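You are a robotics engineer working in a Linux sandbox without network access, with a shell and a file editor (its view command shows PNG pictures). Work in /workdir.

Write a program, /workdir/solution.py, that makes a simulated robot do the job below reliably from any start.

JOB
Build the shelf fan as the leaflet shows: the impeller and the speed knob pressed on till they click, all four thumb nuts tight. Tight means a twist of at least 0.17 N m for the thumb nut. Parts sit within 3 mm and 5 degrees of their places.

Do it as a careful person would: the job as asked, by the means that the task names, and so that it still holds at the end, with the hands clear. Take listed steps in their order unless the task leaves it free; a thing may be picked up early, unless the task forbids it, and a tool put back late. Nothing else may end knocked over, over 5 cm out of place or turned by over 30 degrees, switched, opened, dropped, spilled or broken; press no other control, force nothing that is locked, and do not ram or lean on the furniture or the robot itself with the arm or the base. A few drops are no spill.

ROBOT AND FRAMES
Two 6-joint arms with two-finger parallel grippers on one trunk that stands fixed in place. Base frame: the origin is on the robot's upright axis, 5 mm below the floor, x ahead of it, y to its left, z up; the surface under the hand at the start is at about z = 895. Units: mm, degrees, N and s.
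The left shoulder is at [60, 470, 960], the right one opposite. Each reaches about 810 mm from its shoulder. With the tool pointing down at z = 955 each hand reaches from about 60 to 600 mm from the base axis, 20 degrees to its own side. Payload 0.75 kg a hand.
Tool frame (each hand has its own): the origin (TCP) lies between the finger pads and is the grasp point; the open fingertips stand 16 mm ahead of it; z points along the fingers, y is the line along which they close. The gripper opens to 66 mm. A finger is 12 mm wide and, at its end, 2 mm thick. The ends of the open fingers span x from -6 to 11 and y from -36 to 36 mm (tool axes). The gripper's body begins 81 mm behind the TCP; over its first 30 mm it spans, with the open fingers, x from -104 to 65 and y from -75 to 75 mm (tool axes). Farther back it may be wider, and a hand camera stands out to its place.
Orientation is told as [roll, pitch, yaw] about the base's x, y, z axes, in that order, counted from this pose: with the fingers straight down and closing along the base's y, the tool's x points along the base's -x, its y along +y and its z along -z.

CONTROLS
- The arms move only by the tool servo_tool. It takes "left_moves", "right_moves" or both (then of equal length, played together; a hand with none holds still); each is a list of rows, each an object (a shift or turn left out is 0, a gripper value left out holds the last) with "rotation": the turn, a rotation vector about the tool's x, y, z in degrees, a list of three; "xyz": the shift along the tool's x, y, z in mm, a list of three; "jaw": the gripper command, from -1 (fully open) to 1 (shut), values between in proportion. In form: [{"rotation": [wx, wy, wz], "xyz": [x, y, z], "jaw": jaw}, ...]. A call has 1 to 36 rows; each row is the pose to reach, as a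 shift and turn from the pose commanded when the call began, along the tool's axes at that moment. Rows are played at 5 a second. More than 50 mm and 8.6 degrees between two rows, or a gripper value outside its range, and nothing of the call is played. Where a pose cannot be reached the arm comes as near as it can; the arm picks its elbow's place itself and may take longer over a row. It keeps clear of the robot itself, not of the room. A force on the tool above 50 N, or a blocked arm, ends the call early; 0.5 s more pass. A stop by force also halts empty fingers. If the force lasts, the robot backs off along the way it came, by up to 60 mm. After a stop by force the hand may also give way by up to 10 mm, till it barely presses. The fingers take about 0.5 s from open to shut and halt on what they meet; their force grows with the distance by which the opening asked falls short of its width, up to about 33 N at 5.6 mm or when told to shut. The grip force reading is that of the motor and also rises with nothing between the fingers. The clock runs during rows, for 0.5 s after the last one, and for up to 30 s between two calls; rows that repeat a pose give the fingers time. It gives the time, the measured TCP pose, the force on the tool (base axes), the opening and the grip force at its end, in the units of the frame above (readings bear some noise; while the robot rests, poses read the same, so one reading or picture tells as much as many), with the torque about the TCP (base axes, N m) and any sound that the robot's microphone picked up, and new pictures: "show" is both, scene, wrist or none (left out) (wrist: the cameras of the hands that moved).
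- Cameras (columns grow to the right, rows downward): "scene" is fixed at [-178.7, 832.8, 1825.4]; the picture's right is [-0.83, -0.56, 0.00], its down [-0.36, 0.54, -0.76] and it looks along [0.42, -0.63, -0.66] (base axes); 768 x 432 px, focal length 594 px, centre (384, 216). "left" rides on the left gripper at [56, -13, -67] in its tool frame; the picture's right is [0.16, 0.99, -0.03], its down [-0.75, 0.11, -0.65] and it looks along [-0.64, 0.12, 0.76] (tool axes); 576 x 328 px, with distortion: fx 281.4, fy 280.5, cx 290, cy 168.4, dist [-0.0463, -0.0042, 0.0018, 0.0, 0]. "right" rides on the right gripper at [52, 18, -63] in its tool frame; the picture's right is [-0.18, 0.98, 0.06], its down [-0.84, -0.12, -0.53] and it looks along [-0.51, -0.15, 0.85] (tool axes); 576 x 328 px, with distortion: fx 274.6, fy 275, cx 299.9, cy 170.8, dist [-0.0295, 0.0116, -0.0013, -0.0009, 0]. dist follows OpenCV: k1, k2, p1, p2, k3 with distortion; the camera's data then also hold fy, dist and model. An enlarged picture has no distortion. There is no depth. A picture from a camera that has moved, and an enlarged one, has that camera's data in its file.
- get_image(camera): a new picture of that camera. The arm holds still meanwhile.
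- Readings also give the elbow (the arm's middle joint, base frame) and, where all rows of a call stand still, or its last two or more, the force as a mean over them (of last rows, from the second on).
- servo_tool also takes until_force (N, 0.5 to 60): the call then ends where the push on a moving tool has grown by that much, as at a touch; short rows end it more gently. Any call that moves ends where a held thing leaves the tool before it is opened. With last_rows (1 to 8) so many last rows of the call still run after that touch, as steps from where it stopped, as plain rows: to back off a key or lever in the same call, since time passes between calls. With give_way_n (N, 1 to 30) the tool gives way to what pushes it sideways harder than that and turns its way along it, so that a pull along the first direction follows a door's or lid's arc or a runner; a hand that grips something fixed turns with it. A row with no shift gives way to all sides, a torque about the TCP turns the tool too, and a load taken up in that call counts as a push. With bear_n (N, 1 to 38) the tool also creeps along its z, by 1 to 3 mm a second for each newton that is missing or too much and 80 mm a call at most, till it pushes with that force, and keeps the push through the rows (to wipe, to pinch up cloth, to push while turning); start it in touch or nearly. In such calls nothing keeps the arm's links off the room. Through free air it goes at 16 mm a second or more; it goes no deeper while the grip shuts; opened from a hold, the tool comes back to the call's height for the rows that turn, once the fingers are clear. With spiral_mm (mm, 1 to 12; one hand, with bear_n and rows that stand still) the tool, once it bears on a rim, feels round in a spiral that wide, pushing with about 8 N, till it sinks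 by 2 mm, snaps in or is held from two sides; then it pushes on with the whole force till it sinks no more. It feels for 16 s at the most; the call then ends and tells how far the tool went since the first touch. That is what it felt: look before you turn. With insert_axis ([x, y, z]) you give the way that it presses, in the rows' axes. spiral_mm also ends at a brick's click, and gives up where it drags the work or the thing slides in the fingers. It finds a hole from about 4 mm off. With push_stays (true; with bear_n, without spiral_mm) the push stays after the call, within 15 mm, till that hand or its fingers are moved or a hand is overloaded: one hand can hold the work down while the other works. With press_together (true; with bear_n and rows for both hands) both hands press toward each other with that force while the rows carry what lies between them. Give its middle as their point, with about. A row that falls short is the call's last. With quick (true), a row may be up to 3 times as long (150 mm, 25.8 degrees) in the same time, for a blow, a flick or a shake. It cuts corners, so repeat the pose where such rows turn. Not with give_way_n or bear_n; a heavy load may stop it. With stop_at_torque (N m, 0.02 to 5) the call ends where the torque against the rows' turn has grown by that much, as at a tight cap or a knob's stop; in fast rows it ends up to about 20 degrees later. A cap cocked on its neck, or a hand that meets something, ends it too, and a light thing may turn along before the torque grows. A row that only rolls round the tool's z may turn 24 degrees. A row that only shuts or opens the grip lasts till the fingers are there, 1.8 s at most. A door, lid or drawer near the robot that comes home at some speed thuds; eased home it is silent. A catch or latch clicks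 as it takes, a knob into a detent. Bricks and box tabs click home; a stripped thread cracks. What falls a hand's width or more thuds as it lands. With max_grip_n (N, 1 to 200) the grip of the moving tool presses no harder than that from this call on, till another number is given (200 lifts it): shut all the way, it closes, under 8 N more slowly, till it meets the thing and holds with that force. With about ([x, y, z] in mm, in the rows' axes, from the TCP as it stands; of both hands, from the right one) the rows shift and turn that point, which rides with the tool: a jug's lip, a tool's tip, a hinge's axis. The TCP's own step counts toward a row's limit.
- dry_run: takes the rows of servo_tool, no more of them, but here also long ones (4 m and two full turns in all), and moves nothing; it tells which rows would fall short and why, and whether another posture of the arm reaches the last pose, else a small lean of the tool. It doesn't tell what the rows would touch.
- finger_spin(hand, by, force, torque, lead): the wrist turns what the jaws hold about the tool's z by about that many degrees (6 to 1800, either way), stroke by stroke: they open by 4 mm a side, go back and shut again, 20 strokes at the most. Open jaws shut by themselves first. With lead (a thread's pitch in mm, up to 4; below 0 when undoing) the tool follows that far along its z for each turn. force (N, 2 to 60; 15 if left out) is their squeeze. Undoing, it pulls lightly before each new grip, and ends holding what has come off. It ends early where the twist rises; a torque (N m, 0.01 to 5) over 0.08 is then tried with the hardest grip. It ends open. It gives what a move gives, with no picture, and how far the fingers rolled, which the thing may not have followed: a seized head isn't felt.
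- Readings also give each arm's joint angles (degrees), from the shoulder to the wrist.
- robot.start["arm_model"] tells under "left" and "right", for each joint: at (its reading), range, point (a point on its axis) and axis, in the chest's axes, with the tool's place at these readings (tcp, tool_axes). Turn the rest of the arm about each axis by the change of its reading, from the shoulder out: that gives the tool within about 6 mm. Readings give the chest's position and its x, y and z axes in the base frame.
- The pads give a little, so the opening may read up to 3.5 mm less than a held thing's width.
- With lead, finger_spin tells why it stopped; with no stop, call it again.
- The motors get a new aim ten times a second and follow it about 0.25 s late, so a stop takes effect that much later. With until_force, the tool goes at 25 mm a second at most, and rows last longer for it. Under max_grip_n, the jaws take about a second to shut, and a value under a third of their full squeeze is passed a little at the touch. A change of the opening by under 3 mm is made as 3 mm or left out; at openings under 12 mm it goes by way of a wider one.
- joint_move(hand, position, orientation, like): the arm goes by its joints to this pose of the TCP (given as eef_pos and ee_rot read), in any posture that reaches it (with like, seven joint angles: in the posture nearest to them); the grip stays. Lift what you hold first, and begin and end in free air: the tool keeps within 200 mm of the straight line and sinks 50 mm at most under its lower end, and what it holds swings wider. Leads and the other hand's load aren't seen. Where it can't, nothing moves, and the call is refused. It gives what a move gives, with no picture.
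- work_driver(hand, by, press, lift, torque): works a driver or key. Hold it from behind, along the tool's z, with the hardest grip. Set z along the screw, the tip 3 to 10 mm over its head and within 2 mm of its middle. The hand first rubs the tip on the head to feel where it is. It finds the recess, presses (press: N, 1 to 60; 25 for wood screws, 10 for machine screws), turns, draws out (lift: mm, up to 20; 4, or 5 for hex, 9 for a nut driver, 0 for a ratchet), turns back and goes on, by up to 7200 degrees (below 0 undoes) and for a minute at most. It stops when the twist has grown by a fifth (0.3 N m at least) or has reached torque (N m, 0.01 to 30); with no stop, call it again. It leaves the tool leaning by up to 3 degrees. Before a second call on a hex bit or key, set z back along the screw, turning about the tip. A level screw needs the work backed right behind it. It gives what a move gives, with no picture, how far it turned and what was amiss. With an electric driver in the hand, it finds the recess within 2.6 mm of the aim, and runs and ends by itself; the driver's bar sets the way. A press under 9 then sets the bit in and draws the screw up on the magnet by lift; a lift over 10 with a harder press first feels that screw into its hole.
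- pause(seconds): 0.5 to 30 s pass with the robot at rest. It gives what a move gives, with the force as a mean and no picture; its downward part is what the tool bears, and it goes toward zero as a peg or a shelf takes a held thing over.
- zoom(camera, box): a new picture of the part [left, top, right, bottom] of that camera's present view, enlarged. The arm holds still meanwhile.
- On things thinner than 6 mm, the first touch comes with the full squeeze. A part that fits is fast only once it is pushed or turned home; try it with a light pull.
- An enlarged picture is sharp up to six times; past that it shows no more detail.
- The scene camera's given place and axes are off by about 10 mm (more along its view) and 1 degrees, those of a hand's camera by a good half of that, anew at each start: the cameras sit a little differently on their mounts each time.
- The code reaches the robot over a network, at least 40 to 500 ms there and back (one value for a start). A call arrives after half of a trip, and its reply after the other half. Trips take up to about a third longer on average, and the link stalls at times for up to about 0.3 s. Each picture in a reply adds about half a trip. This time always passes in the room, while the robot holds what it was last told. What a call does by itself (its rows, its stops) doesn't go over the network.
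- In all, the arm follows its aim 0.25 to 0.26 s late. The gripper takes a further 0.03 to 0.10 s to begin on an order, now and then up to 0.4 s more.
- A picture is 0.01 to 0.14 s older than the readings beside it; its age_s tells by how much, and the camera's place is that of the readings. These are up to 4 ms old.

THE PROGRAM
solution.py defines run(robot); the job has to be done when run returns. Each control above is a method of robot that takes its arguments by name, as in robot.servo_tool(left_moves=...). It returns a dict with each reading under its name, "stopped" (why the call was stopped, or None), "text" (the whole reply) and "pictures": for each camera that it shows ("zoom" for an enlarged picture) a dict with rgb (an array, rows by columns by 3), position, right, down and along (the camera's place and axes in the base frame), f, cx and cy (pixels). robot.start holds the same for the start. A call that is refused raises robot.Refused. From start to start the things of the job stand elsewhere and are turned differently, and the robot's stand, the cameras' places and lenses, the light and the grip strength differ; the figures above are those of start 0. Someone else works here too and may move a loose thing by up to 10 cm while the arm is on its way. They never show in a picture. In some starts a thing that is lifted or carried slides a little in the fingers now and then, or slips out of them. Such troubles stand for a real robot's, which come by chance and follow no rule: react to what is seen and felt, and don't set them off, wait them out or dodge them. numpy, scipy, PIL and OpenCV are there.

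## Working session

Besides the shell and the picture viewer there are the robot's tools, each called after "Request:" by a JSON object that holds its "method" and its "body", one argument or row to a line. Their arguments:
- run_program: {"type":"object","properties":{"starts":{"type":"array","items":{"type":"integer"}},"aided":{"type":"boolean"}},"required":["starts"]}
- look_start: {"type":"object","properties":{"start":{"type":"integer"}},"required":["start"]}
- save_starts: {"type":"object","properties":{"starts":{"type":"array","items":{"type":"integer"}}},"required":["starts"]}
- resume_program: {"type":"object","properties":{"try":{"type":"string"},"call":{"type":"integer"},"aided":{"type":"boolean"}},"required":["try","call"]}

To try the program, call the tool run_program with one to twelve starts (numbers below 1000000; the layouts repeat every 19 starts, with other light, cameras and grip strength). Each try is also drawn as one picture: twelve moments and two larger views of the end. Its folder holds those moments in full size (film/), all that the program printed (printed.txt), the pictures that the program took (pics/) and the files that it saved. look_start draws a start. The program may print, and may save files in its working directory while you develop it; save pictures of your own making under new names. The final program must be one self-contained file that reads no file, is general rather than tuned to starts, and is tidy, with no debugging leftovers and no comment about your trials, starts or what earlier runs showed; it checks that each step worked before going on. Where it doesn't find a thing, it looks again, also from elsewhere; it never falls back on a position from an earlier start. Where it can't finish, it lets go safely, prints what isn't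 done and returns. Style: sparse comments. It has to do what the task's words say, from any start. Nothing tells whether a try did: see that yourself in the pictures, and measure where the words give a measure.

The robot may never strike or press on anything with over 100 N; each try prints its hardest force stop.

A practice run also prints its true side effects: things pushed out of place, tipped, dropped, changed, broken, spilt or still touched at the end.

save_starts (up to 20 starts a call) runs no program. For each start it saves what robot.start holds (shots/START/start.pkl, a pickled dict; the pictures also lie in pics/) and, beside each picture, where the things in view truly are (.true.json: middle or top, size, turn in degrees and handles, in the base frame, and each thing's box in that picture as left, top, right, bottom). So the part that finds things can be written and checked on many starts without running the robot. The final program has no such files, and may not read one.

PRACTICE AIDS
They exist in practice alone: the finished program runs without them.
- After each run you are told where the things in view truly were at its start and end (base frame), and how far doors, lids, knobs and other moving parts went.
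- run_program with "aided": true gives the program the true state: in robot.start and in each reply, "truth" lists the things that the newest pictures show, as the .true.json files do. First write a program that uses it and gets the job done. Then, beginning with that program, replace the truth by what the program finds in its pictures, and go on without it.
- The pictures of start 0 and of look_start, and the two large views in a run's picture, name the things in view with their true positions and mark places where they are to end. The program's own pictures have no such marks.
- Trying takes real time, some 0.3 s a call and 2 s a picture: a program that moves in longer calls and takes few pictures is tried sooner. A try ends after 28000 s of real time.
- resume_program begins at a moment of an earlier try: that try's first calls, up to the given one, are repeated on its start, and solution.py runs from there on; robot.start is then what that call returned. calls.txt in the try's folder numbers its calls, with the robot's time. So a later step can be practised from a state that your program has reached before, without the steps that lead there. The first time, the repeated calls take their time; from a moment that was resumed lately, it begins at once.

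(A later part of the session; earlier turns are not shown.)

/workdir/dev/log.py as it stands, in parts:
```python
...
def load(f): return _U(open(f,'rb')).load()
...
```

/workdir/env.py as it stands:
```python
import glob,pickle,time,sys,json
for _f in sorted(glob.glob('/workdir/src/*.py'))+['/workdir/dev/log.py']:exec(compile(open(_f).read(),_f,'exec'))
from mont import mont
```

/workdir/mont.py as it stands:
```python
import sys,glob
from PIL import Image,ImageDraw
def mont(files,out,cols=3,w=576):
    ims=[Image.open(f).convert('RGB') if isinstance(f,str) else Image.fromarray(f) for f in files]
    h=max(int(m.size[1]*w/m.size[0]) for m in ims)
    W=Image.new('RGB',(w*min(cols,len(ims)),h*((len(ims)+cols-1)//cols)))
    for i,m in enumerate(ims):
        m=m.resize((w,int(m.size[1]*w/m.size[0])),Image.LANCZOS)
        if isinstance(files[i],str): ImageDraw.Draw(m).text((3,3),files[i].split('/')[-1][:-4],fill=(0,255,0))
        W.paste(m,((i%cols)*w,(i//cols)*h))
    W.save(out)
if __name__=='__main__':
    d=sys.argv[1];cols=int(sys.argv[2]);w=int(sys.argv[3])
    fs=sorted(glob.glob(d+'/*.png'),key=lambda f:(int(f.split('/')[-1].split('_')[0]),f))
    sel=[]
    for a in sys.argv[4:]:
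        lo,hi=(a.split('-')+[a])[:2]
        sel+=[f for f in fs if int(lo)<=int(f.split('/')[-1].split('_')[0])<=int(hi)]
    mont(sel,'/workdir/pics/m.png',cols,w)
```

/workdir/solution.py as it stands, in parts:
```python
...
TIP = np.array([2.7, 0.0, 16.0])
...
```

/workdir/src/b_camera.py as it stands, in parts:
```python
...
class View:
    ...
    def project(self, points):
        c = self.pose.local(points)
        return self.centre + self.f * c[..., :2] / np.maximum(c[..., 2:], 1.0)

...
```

```bash
cd /workdir && python3 lay.py; ls runs; ls shots/0 shots/0/pics; cat shots/0/pics/000_scene.true.json | head -c 3500
```

```text
--- 0 [316, 275, 1114] [281, -61, 1112] [([56,-12,-66],[-0.64,0.12,0.76],281,(328,576)),([51,17,-63],[-0.51,-0.15,0.85],274,(328,576))]
  frame: 362,34,903 y171 s111 | impeller: 420,208,903 | guard: 559,-202,903 y-25 s112 | spacer: 360,378,903; 463,355,903; 497,309,903; 623,274,893 T31 | knob: 513,-302,903 | nut: 329,-139,895; 393,-197,903; 400,-284,903; 417,-105,903 | plate: 510,35,903 y-92 s195
--- 1 [307, 284, 1151] [283, -52, 1100] [([47,-17,-64],[-0.64,0.16,0.75],214,(328,576)),([45,5,-63],[-0.6,-0.22,0.77],222,(328,576))]
  frame: 469,222,890 y-79 s117 | impeller: 331,238,890 | leaflet: 686,92,882 y-91 s420 | guard: 457,-155,890 y-16 s117 | bottle: 537,607,882 | spacer: 289,319,890; 316,445,882; 485,366,890; 492,334,890 | knob: 528,-310,890 | nut: 293,-244,890; 334,-123,890; 362,-171,890; 382,-239,890 | plate: 449,38,890 y-87 s204
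{'name': 'seed cloth', 'centre': [490.0, 613.0, 907.0], 'corners': [[627.0, 498.0, 899.0], [643.0, 677.0, 903.0], [359.0, 741.0, 896.0], [338.0, 534.0, 901.0]], 'top_z': 933.0, 'own_corners': [[359.0, 741.0, 896.0], [338.0, 534.0, 901.0], [627.0, 498.0, 899.0], [643.0, 677.0, 903.0]], 'lies_open': 0.59}
{'name': 'seed cloth', 'centre': [490.0, 613.0, 907.0], 'corners': [[627.0, 498.0, 899.0], [643.0, 677.0, 903.0], [359.0, 741.0, 896.0], [338.0, 534.0, 901.0]], 'top_z': 933.0, 'own_corners': [[359.0, 741.0, 896.0], [338.0, 534.0, 901.0], [627.0, 498.0, 899.0], [643.0, 677.0, 903.0]], 'lies_open': 0.59, 'box': [141, 5, 330, 209]}
{'name': 'seed cloth', 'centre': [490.0, 613.0, 907.0], 'corners': [[627.0, 498.0, 899.0], [643.0, 677.0, 903.0], [359.0, 741.0, 896.0], [338.0, 534.0, 901.0]], 'top_z': 933.0, 'own_corners': [[359.0, 741.0, 896.0], [338.0, 534.0, 901.0], [627.0, 498.0, 899.0], [643.0, 677.0, 903.0]], 'lies_open': 0.59}
--- 2 [320, 726, 1108] [276, -83, 1117] [([50,-15,-66],[-0.64,0.12,0.76],235,(328,576)),([54,16,-68],[-0.59,-0.22,0.78],242,(328,576))]
  frame: 531,107,906 y97 s116 | impeller: 387,108,906 | guard: 485,-273,906 y79 s117 | bottle: 645,457,898 | spacer: 328,279,898; 519,188,906; 529,258,906; 564,241,906 | knob: 373,-404,906 | nut: 339,-269,906; 347,-310,906; 375,-275,906; 533,-435,906 | plate: 474,-92,906 y-96 s204
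--- 3 [297, 193, 1117] [271, -96, 1116] [([50,-18,-66],[-0.55,0.08,0.83],240,(328,576)),([44,8,-62],[-0.57,-0.15,0.81],255,(328,576))]
  frame: 517,151,906 y94 s114 | impeller: 396,137,906 | guard: 540,-212,906 y-94 s114 | spacer: 428,277,906; 473,385,898; 565,304,906; 570,251,906 | knob: 442,-195,906 | nut: 393,-187,906; 399,-214,906; 418,-348,906; 474,-338,906 | plate: 523,-25,906 y-84 s199
--- 4 [307, 284, 1175] [283, -50, 1099] [([48,-16,-67],[-0.55,0.13,0.83],281,(328,576)),([56,12,-67],[-0.55,-0.14,0.82],251,(328,576))]
  frame: 470,205,890 y90 s112 | impeller: 339,190,890 | guard: 425,-203,890 y162 s113 | bottle: 555,586,882 | spacer: 259,320,882; 299,410,882; 433,330,890; 456,364,890 | knob: 485,-309,890 | nut: 257,-350,882; 295,-256,890; 303,-219,890; 516,-148,890 | plate: 432,24,890 y-91 s196
--- 5 [310, 170, 1109] [283, -51, 1109] [([49,-7,-65],[-0.64,0.18,0.75],255,(328,576)),([55,9,-67],[-0.62,-0.15,0.77],262,(328,576))]
  frame: 603,165,899 y75 s116 | impeller: 475,184,899 | guard: 526,-245,899 y89 s116 | spacer: 401,278,888 T90; 530,359,891; 590,261,899; 618,316,899 | knob: 481,-350,899 | nut: 382,-129,899; 385,-239,899; 408,-207,899; 569,-390,899 | plate: 556,-30,899 y-96 s203
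--- 6 [272, 226, 1137] [300, -470, 1155] [([49,-13,-64],[-0.61,0.16,0.78],296,(328,576)),([47,10,-66],[-0.6,-0.18,0.78],264,(328,576))]
  frame: 511,282,902 y77 s118 | impeller: 371,279,902 | guard: 542,-179,902 y96 s119 | spacer: 305,427,902; 456,390,902; 497,396,902; 554,370,902 | knob: 541,-271,902 | nut: 321,-221,902; 328,-108,902; 359,-47,902; 381,-251,902 | plate: 480,76,902 y-88 s207
--- 7 [283, 62, 1107] [277, -221, 1161] [([50,-15,-62],[-0.52,0.16,0.84],284,(328,576)),([49,7,-66],[-0.61,-0.18,0.77],246,(328,576))]
  frame: 538,15,897 y6 s120 | impeller: 404,25,897 | guard: 537,-383,897 y8 s121 | spacer: 467,243,889; 533,186,897; 545,137,897; 553,108,897 | knob: 448,-383,897 | nut: 326,-338,897; 353,-307,897; 355,-481,897; 450,-499,897 | plate: 509,-173,897 y-96 s210
--- 8 [266, 115, 1098] [260, -126, 1099] [([46,-15,-64],[-0.52,0.16,0.84],263,(328,576)),([49,7,-68],[-0.5,-0.16,0.85],273,(328,576))]
  frame: 508,127,888 y-179 s111 | impeller: 389,97,888 | guard: 568,-244,888 y-85 s112 | spacer: 315,308,880; 324,184,888; 380,294,880; 593,195,880 | knob: 398,-323,888 | nut: 378,-279,888; 446,-269,888; 517,-381,888; 602,-371,888 | plate: 507,-76,888 y-84 s195
--- 9 [315, 159, 1107] [333, -711, 1099] [([51,-6,-66],[-0.55,0.2,0.81],238,(328,576)),([47,17,-61],[-0.56,-0.11,0.82],253,(328,576))]
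  frame: 558,106,896 y90 s112 | impeller: 423,69,896 | guard: 590,-266,896 y83 s113 | spacer: 374,322,888; 418,295,888; 569,196,896; 592,221,896 | knob: 432,-271,896 | nut: 386,-337,886 T10; 502,-330,896; 579,-422,896; 650,-394,896 | plate: 540,-81,896 y-85 s197
--- 10 [354, 685, 1100] [300, -186, 1111] [([54,-12,-66],[-0.62,0.11,0.77],259,(328,576)),([44,10,-63],[-0.54,-0.13,0.83],224,(328,576))]
  frame: 459,46,900 y152 s117 | impeller: 597,1,900 | guard: 566,-372,900 y64 s118 | spacer: 425,244,892; 538,228,892; 541,99,900; 604,100,900 | knob: 476,-423,900 | nut: 365,-399,900; 431,-365,900; 471,-333,900; 480,-458,900 | plate: 546,-181,900 y-94 s206
--- 11 [262, 123, 1110] [278, -73, 1110] [([48,-14,-61],[-0.57,0.12,0.81],241,(328,576)),([55,12,-66],[-0.57,-0.14,0.81],268,(328,576))]
  frame: 565,154,900 y-83 s115 | impeller: 434,130,900 | guard: 557,-248,900 y105 s116 | spacer: 384,227,900; 514,268,900; 529,335,892 | knob: 635,-370,900 | nut: 365,-361,890 T12; 393,-237,900; 432,-221,900; 458,-432,892 | plate: 535,-45,900 y-89 s202
--- 12 [333, 383, 1164] [300, -470, 1155] [([48,-13,-65],[-0.63,0.16,0.76],266,(328,576)),([48,7,-64],[-0.56,-0.15,0.82],295,(328,576))]
  frame: 478,219,902 y106 s112 | impeller: 344,236,902 | guard: 521,-185,902 y-149 s112 | bottle: 545,606,894 | spacer: 276,422,894; 286,377,902; 340,337,902 | knob: 304,-172,902 | nut: 311,-312,902; 338,-141,902; 398,-153,902; 542,-321,893 T10
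--- 13 [277, 85, 1116] [309, -172, 1117] [([48,-15,-65],[-0.52,0.2,0.83],266,(328,576)),([49,10,-64],[-0.63,-0.12,0.77],252,(328,576))]
  frame: 566,60,906 y-178 s113 | impeller: 433,37,906 | guard: 603,-293,906 y178 s113 | spacer: 401,239,899; 496,181,906; 502,288,899; 551,170,906 | knob: 455,-244,906 | nut: 418,-267,906; 439,-422,906; 473,-328,906; 578,-453,906 | plate: 544,-122,906 y-83 s198
--- 14 [331, 256, 1117] [378, -648, 1107] [([48,-6,-64],[-0.57,0.2,0.8],231,(328,576)),([48,11,-62],[-0.56,-0.22,0.8],294,(328,576))]
  frame: 620,239,906 y42 s112 | impeller: 472,205,906 | guard: 596,-166,906 y59 s113 | spacer: 404,401,898; 416,289,906; 461,440,898; 578,346,906 | knob: 641,-292,906 | nut: 431,-154,906; 443,-238,906; 498,-151,906; 566,-294,906 | plate: 570,27,906 y-86 s197
--- 15 [298, 745, 1091] [267, -110, 1100] [([49,-13,-63],[-0.56,0.18,0.81],281,(328,576)),([49,7,-68],[-0.54,-0.19,0.82],248,(328,576))]
  frame: 577,117,890 y172 s116 | impeller: 433,129,890 | guard: 537,-258,890 y-8 s117 | spacer: 389,285,890; 540,217,890; 543,324,882; 597,233,890 | knob: 515,-397,890 | nut: 356,-206,876 T43; 375,-266,890; 391,-216,890; 580,-423,890 | plate: 540,-61,890 y-92 s203
--- 16 [275, 87, 1105] [266, -112, 1106] [([47,-10,-61],[-0.57,0.09,0.82],274,(328,576)),([54,15,-66],[-0.55,-0.12,0.83],279,(328,576))]
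  frame: 574,69,895 y-27 s117 | impeller: 423,61,895 | guard: 515,-325,895 y167 s118 | spacer: 333,113,887; 372,170,895; 400,274,887; 561,287,887 | knob: 348,-442,895 | nut: 342,-352,895; 352,-252,895; 365,-334,895; 542,-478,895 | plate: 509,-131,895 y-92 s205
--- 17 [314, 164, 1111] [282, -60, 1110] [([50,-10,-62],[-0.63,0.12,0.76],232,(328,576)),([47,15,-66],[-0.59,-0.17,0.79],264,(328,576))]
  frame: 550,144,900 y103 s113 | impeller: 412,164,900 | guard: 520,-234,900 y-180 s114 | spacer: 388,248,900; 533,284,900; 534,224,900; 546,345,893 | knob: 407,-211,900 | nut: 337,-227,900; 377,-421,893; 428,-278,900; 531,-361,900 | plate: 508,-42,900 y-95 s198
--- 18 [301, 186, 1114] [268, -107, 1114] [([46,-16,-63],[-0.57,0.08,0.82],245,(328,576)),([45,17,-66],[-0.56,-0.19,0.8],269,(328,576))]
  frame: 594,157,903 y98 s112 | impeller: 452,153,903 | guard: 555,-229,903 y107 s113 | spacer: 413,290,903; 473,287,903; 665,383,896; 667,187,896 | knob: 639,-307,896 | nut: 372,-177,903; 454,-155,903; 456,-244,903; 521,-376,903 | plate: 543,-29,903 y-94 s197
--- 19 [331, 256, 1114] [283, -53, 1112] [([53,-10,-62],[-0.57,0.19,0.8],277,(328,576)),([50,9,-67],[-0.54,-0.2,0.82],274,(328,576))]
  frame: 362,34,903 y171 s111 | impeller: 420,208,903 | guard: 559,-202,903 y-25 s112 | spacer: 360,378,903; 463,355,903; 497,309,903; 623,275,893 T34 | knob: 512,-302,903 | nut: 329,-139,895; 393,-197,903; 400,-284,903; 417,-105,903 | plate: 510,35,903 y-92 s195
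002_start0
003_start0
004_start0
005_start7
006_start7
007_start7
008_start7
009_start17
009_start3
010_start0
010_start14
010_start15
010_start18
010_start5
010_start7
shots/0:
pics
start.pkl

shots/0/pics:
000_left.json
000_left.png
000_left.true.json
000_right.json
000_right.png
000_right.true.json
000_scene.json
000_scene.png
000_scene.true.json
{"time_s": 0.0, "things": [{"name": "fan frame", "centre": [362.0, 34.0, 920.0], "size": [111.0, 111.0, 35.0], "yaw": 171.0, "tilt": 0, "foot_top_z": [903.0, 938.0], "box": [369, 206, 420, 259]}, {"name": "finger guard", "centre": [559.0, -202.0, 911.0], "size": [112.0, 112.0, 16.0], "yaw": -25.0, "tilt": 0, "foot_top_z": [903.0, 919.0], "box": [358, 143, 403, 173]}, {"name": "spacer", "centre": [497.0, 309.0, 908.0], "size": [17.0, 17.0, 11.0], "yaw": -65.0, "tilt": 0, "foot_top_z": [903.0, 914.0], "box": [252, 283, 261, 292]}, {"name": "spacer", "centre": [463.0, 355.0, 908.0], "size": [17.0, 17.0, 11.0], "yaw": -67.0, "tilt": 0, "foot_top_z": [903.0, 914.0], "box": [249, 304, 258, 314]}, {"name": "spacer", "centre": [623.0, 274.0, 904.0], "size": [17.0, 17.0, 11.0], "yaw": 123.0, "tilt": 31, "foot_top_z": [893.0, 915.0], "box": [222, 250, 231, 259]}, {"name": "spacer", "centre": [360.0, 378.0, 908.0], "size": [17.0, 17.0, 11.0], "yaw": 135.0, "tilt": 0, "foot_top_z": [903.0, 914.0], "box": [280, 336, 289, 346]}, {"name": "fan impeller", "centre": [420.0, 208.0, 916.0], "size": [100.0, 100.0, 28.0], "yaw": 80.0, "tilt": 0, "foot_top_z": [903.0, 930.0], "box": [293, 254, 340, 292]}, {"name": "thumb nut", "centre": [393.0, -197.0, 910.0], "size": [23.0, 23.0, 14.0], "yaw": -109.0, "tilt": 0, "foot_top_z": [903.0, 916.0], "box": [423, 175, 432, 184]}, {"name": "thumb nut", "centre": [417.0, -105.0, 910.0], "size": [23.0, 23.0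, 14.0], "yaw": -45.0, "tilt": 0, "foot_top_z": [903.0, 916.0], "box": [395, 191, 404, 200]}, {"name": "thumb nut", "centre": [329.0, -139.0, 902.0], "size": [23.0, 23.0, 14.0], "yaw": -83.0, "tilt": 0, "foot_top_z": [895.0, 909.0], "box": [433, 199, 443, 208]}, {"name": "thumb nut", "centre": [400.0, -284.0, 910.0], "size": [23.0, 23.0, 14.0], "yaw": 51.0, "tilt": 0, "foot_top_z": [903.0, 916.0]}, {"name": "speed knob", "centre": [513.0, -302.0, 911.0], "size": [21.0, 21.0, 16.0], "yaw": 86.0, "tilt": 0, "foot_top_z": [903.0, 919.0], "box": [406, 141, 414, 150]}, {"name": "shelf fan kit board", "centre": [477.0, 36.0, 901.0], "size": [707.0, 260.0, 12.0], "yaw": -92.0, "tilt": 0, "foot_top_z": [895.0, 907.0], "box": [191, 135, 468, 349]}, {"name": "wall plate", "centre": [510.0, 35.0, 933.0], "size": [195.0, 130.0, 62.0], "yaw": -92.0, "tilt": 0, "foot_top_z": [903.0, 964.0], "box": [286, 191, 381, 249]}]}
```

View /workdir/start0/pics/000_scene.png

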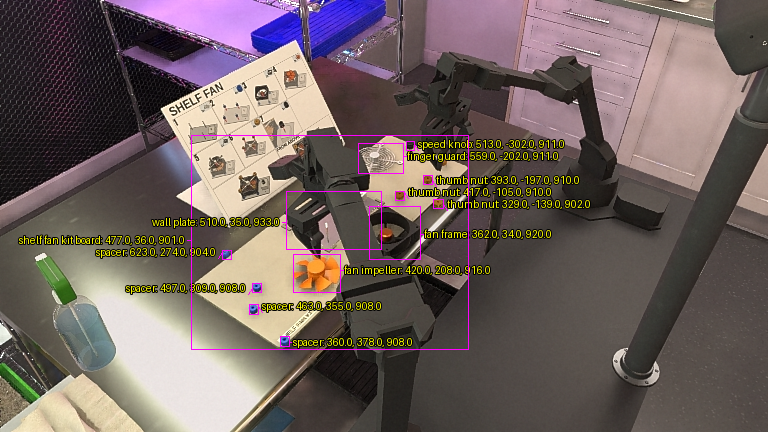

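```bash
cd /workdir && cat > t.py <<'E'
exec(open('env.py').read())
D=load('runs/010_start7/data.pkl')
print([(s[0]['name'],s[1].arm.side,s[2].rgb.shape) for s in D['shots']])
mont([s[2].rgb for s in D['shots']],'pics/m.png',5,400)
mont([v.rgb for v in D['views']],'pics/m2.png',5,400)
E
python3 t.py
```

```text
[('fan frame', 'left', (326, 576, 3)), ('fan frame', 'left', (326, 576, 3)), ('spacer', 'left', (326, 576, 3)), ('spacer', 'left', (326, 576, 3)), ('spacer', 'left', (326, 576, 3)), ('spacer', 'left', (326, 576, 3)), ('spacer', 'left', (326, 576, 3)), ('spacer', 'left', (326, 576, 3)), ('spacer', 'left', (326, 576, 3)), ('spacer', 'left', (326, 576, 3)), ('fan impeller', 'left', (326, 576, 3)), ('fan impeller', 'left', (326, 576, 3)), ('wall plate', 'left', (326, 576, 3)), ('wall plate', 'left', (326, 576, 3)), ('finger guard', 'right', (326, 576, 3)), ('finger guard', 'right', (326, 576, 3)), ('thumb nut', 'right', (326, 576, 3)), ('thumb nut', 'right', (326, 576, 3)), ('thumb nut', 'right', (326, 576, 3)), ('thumb nut', 'right', (326, 576, 3)), ('thumb nut', 'right', (326, 576, 3)), ('thumb nut', 'right', (326, 576, 3)), ('thumb nut', 'right', (326, 576, 3)), ('thumb nut', 'right', (326, 576, 3)), ('speed knob', 'right', (326, 576, 3)), ('speed knob', 'right', (326, 576, 3)), ('wall plate', 'right', (326, 576, 3)), ('wall plate', 'right', (326, 576, 3))]
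```

View /workdir/pics/m.png

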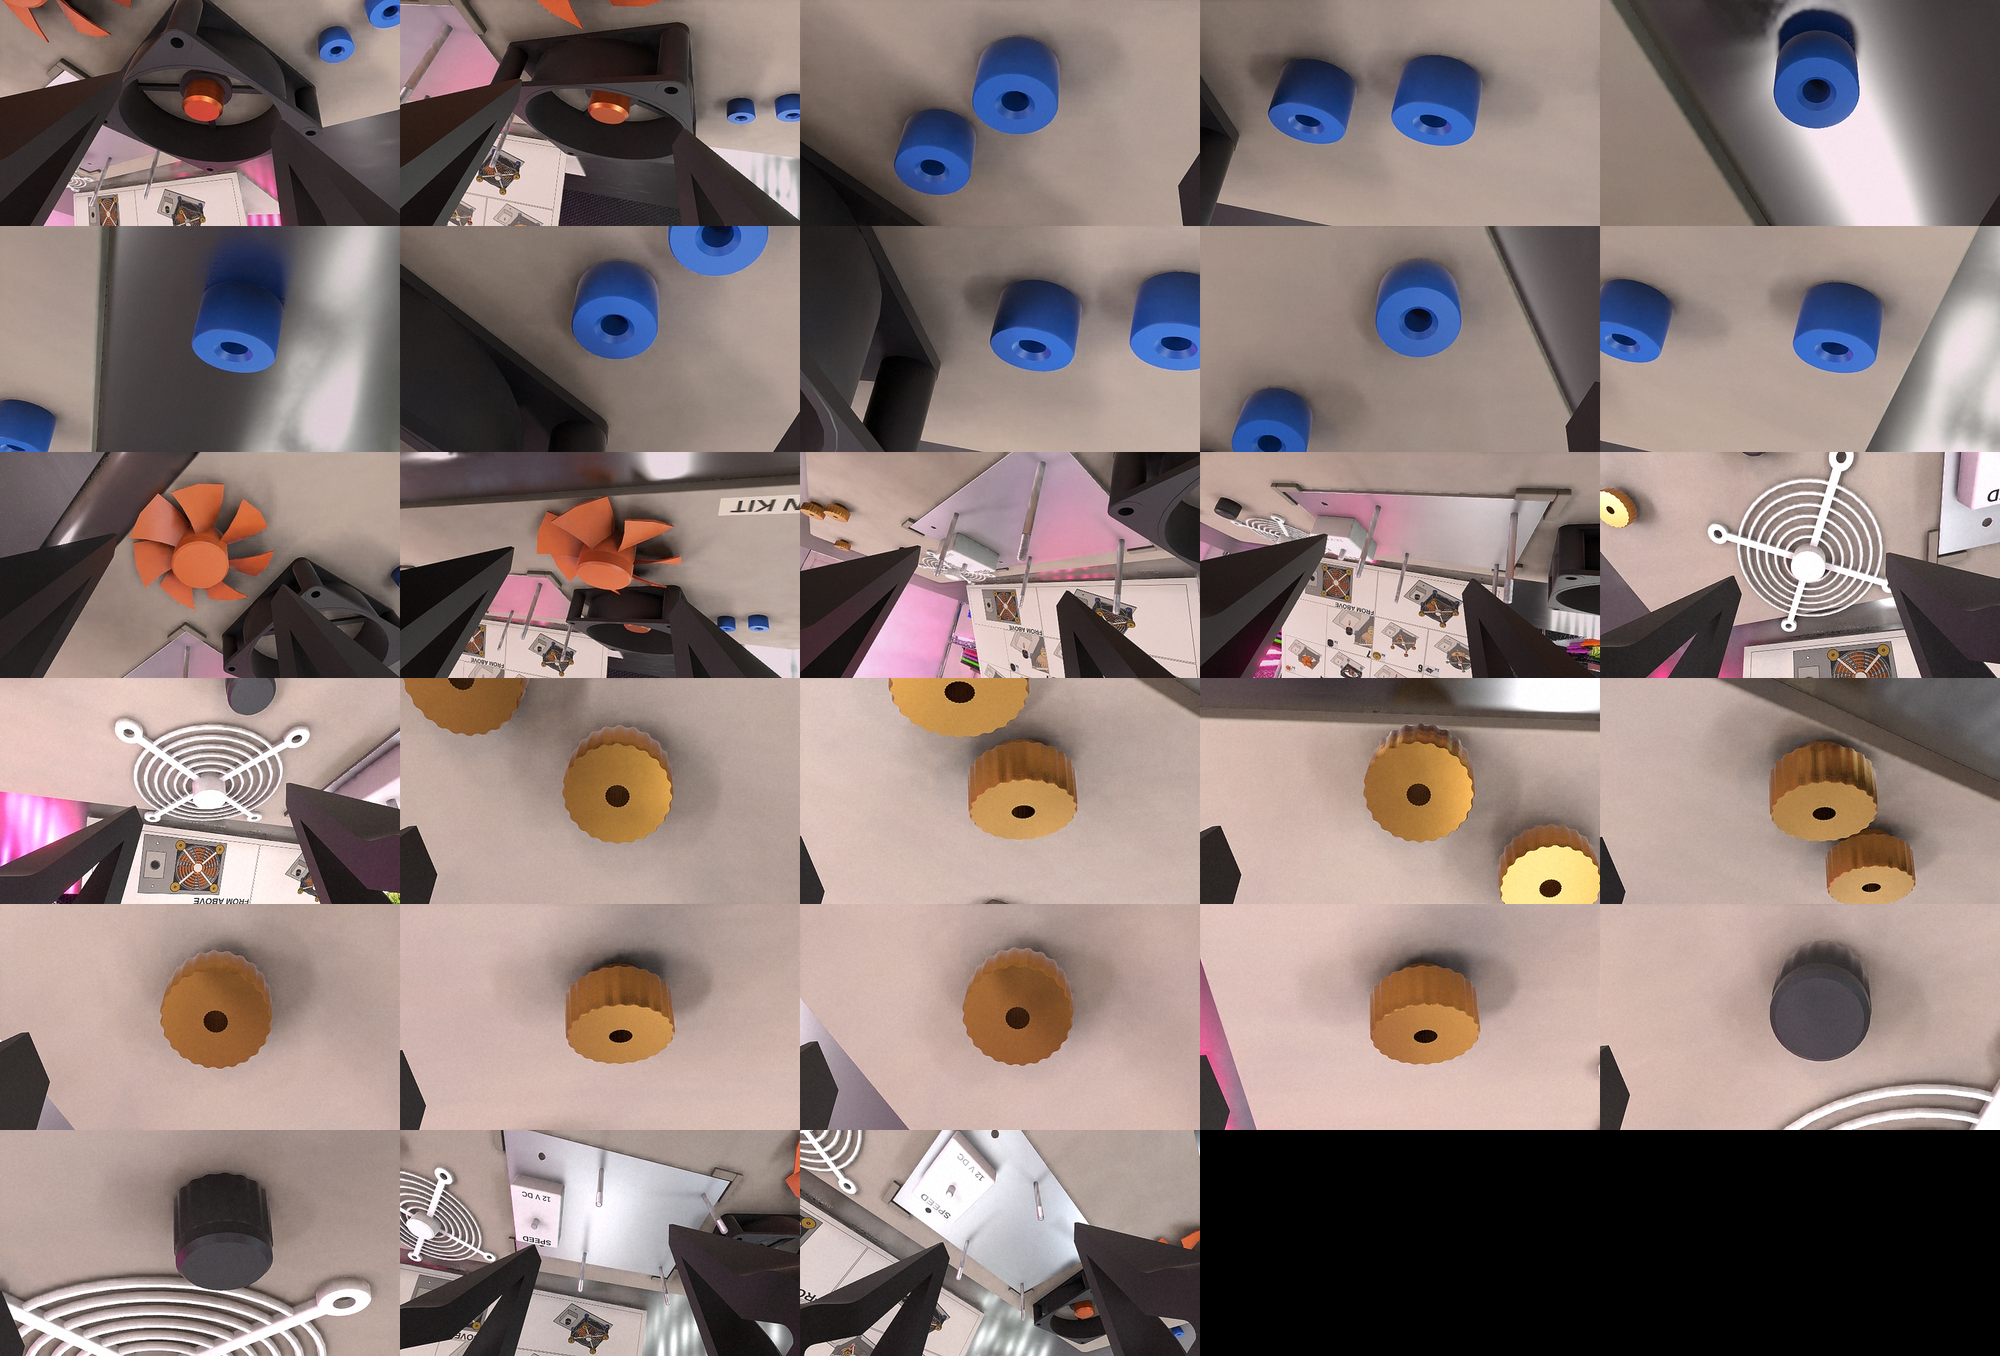

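View /workdir/pics/m2.png

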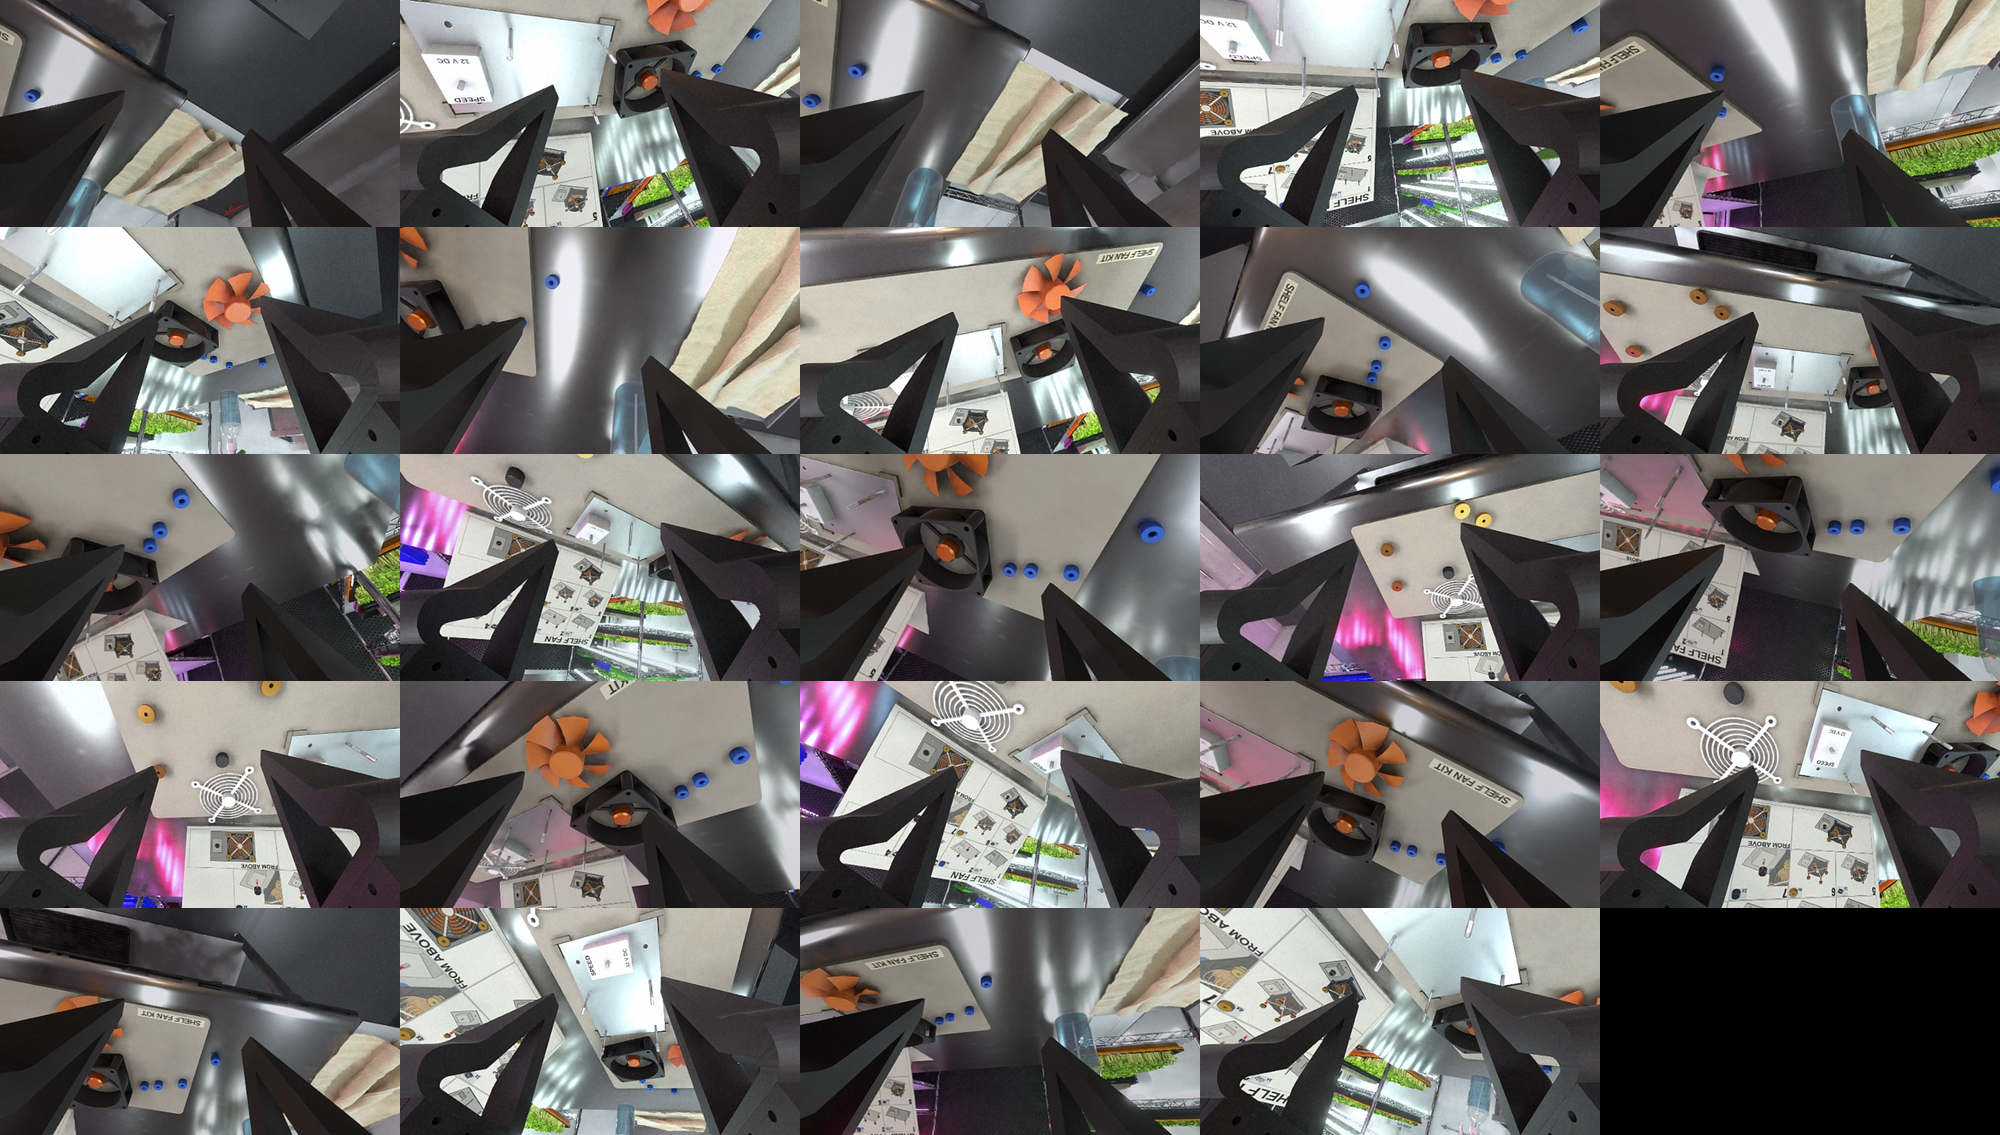

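```bash
cd /workdir && cat > t.py <<'E'
exec(open('env.py').read())
ims=[]
for st in (0,5,18):
    D=load(f'runs/010_start{st}/data.pkl')
    ims+=[s[2].rgb[::-1,::-1] for s in D['shots'] if s[0]['name'] in('fan frame','finger guard','wall plate')][:8]
mont(ims,'pics/m.png',4,500)
E
python3 t.py; cat t_fing.py
```

```text
import glob,pickle,time,sys
for f in sorted(glob.glob('src/[ab]_*.py')):exec(open(f).read())
np.set_printoptions(precision=2,suppress=True,linewidth=200)
class A_:
    def correction(s,q,c=None):
        c=s.calibration if c is None else c
        return s.chain.forward(q+joint_error(s.chain,q,c))*s.chain.forward(q).inverse()
cal={('3','left'):[-0.72,-0.44,-0.02,2.21,0.01,-0.85,0.08,-0.01,0.14,0.06,-2.83,-1.09,1.44,0.21,0.14,0.09],('3','right'):[-0.52,0.01,-0.06,0.95,0.42,-4.85,-0.09,0.03,-0.18,-0.08,-2.54,-0.87,-2.34,-0.1,0.22,0.07],
('17','left'):[0.37,0.29,0.18,-2.79,0.89,-0.37,-0.02,0.04,0.03,0.01,2.42,-0.98,-3.54,0.27,-0.23,-0.23],('17','right'):[0.49,0.38,-0.05,0.47,-1.46,-4.85,-0.07,0.,0.02,0.05,1.07,-1.47,-3.17,-0.16,-0.04,0.01]}
W=[]
for (s,h),c in cal.items():
    V=pickle.load(open('runs/009_start%s/views.pkl'%s,'rb'));st,_=pickle.load(open('runs/009_start%s/log.pkl'%s,'rb'))
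    a=A_();a.chain=Chain(st,h);a.calibration=np.array(c);vs=[]
    for i,v in enumerate(V):
        if v['h']==h and i%46<34:a.q=v['q'];a.read=Pose(v['p'],v['R']);a.width=v['w'];vs.append(View(a,v['pic'],[a]))
    v=vs[0];v.pose=v.grippers[0][0].inverse()*v.pose;v.mean=np.mean([x.rgb.mean(2) for x in vs],0);W.append(v);print(v.pose.p,v.width)
# space carving in finger coordinates
xs,ys,zs=np.arange(-30,32,.25),np.arange(-3,32,.25),np.array([17,16.5,16,15.5,15,14,12,8,0,-8,-16,-24,-32,-40])
G=np.stack(np.meshgrid(xs,ys,zs,indexing='ij'),-1);out=np.zeros(G.shape[:3])
for v in W:
    m=v.mean;lo=cv2.erode(m,np.ones((9,9)));hi=cv2.dilate(m,np.ones((9,9)));bg=np.where(hi-lo>45,m>(lo+hi)/2,m>75)
    for s in(1,-1):
        P=(G+[0,v.width/2,0])*[1,s,1];uv=v.project(P).round().astype(int);ok=v.frames(P)
        out+=ok*bg[uv[...,1].clip(0,327),uv[...,0].clip(0,575)]
ims=[]
for k,z in enumerate(zs):
    im=np.repeat((np.minimum(out[:,:,k].T,3)*85).astype(np.uint8)[:,:,None],3,2);im[12::40,::3]=(255,0,0);im[::3,::40]=(0,160,0);im=np.ascontiguousarray(im);cv2.putText(im,str(z),(3,135),0,.5,(0,0,255),1);ims.append(im)
from mont import mont
mont(ims,'pics/m.png',5,300)
```

View /workdir/pics/m.png

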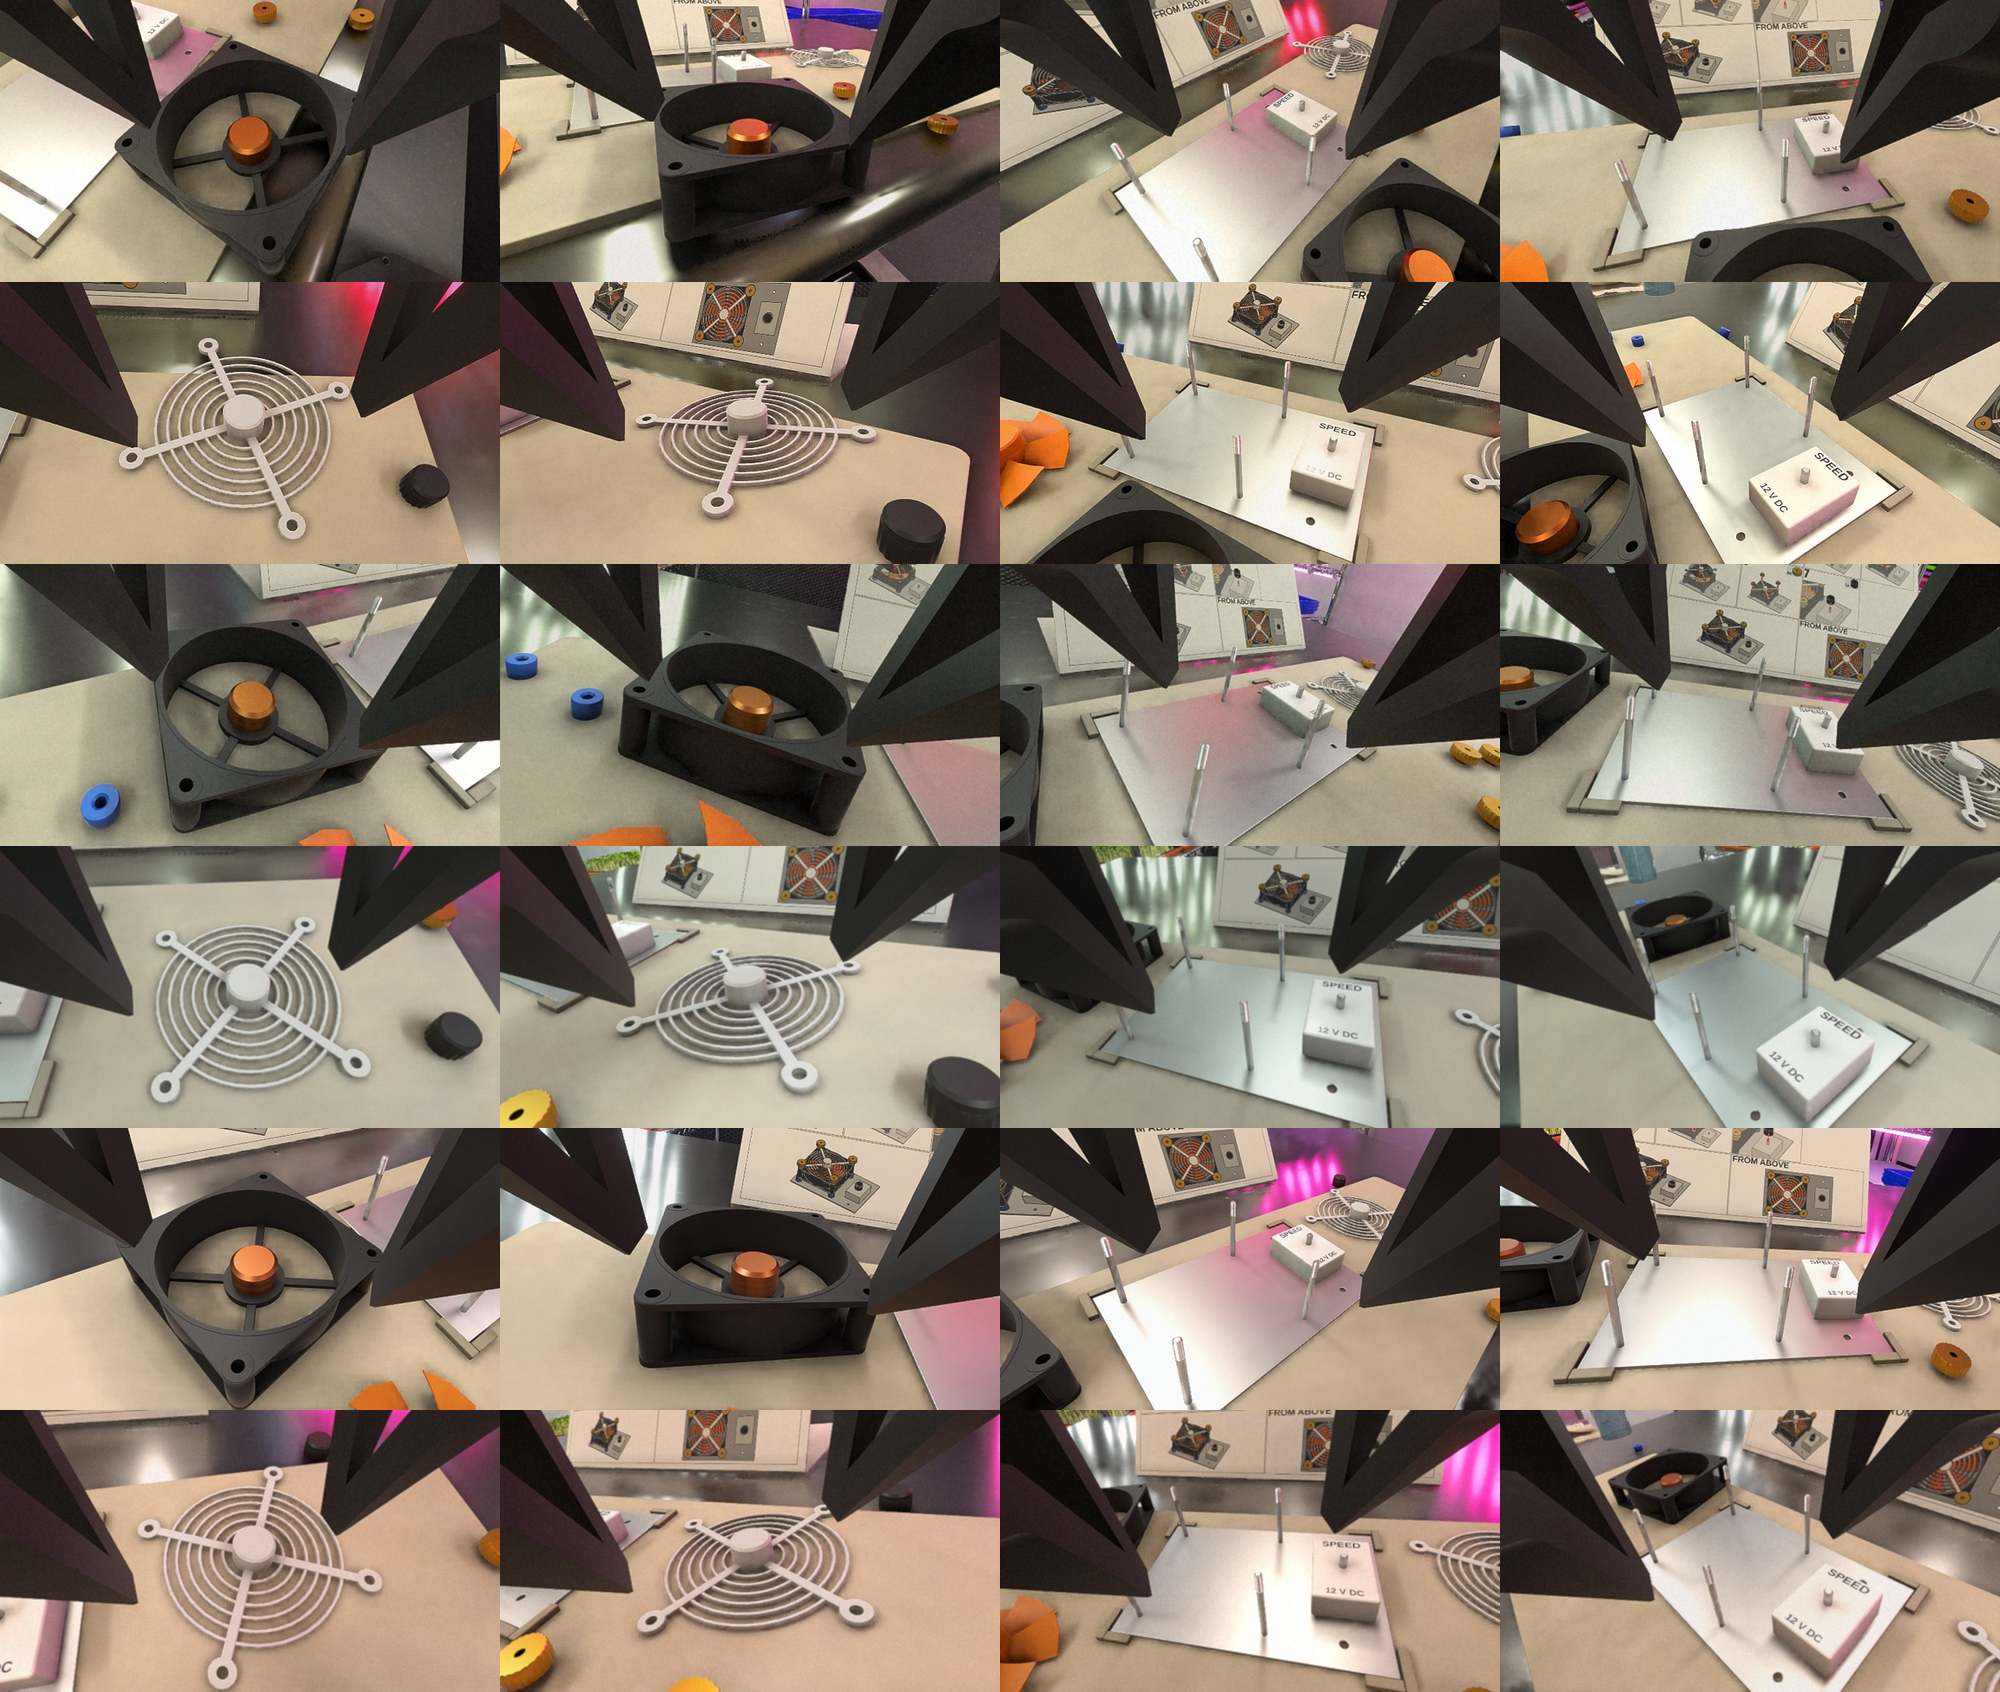

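```bash
cd /workdir && cat > t.py <<'E'
exec(open('env.py').read())
ims=[]
for st in (0,5,7,18):
    D=load(f'runs/010_start{st}/data.pkl')
    for a in D['rig'].arms:
        vs=[v for v in D['views'] if v.arm is a]+[s[1] for s in D['shots'] if s[1].arm is a]
        m=np.mean([v.rgb for v in vs],0);v=vs[0]
        tool=v.grippers[a.sign<0][0]
        m=(255*(m/255)**.6).astype(np.uint8)
        k=4;big=cv2.resize(m,None,fx=k,fy=k,interpolation=cv2.INTER_CUBIC)
        for s in(1,-1):
            for x in(-1.8,7.2):
                for y in(0,2):
                    u=(v.project(tool([x,s*(v.width/2+y),16]))+.5)*k-.5;cv2.circle(big,tuple(u.round().astype(int)),2,(255,0,0) if x<0 else (0,255,0),-1)
        c=(v.project(tool(TIP))*k).astype(int)
        ims.append(big[max(0,c[1]-150):c[1]+450,max(0,c[0]-750):c[0]+750]);print(st,a.side,v.width,a.calibration[10:])
mont(ims,'pics/m.png',2,950)
E
python3 t.py
```

```text
Traceback (most recent call last):
  File "/workdir/t.py", line 8, in <module>
    tool=v.grippers[a.sign<0][0]
         ~~~~~~~~~~^^^^^^^^^^
TypeError: list indices must be integers or slices, not numpy.bool
```

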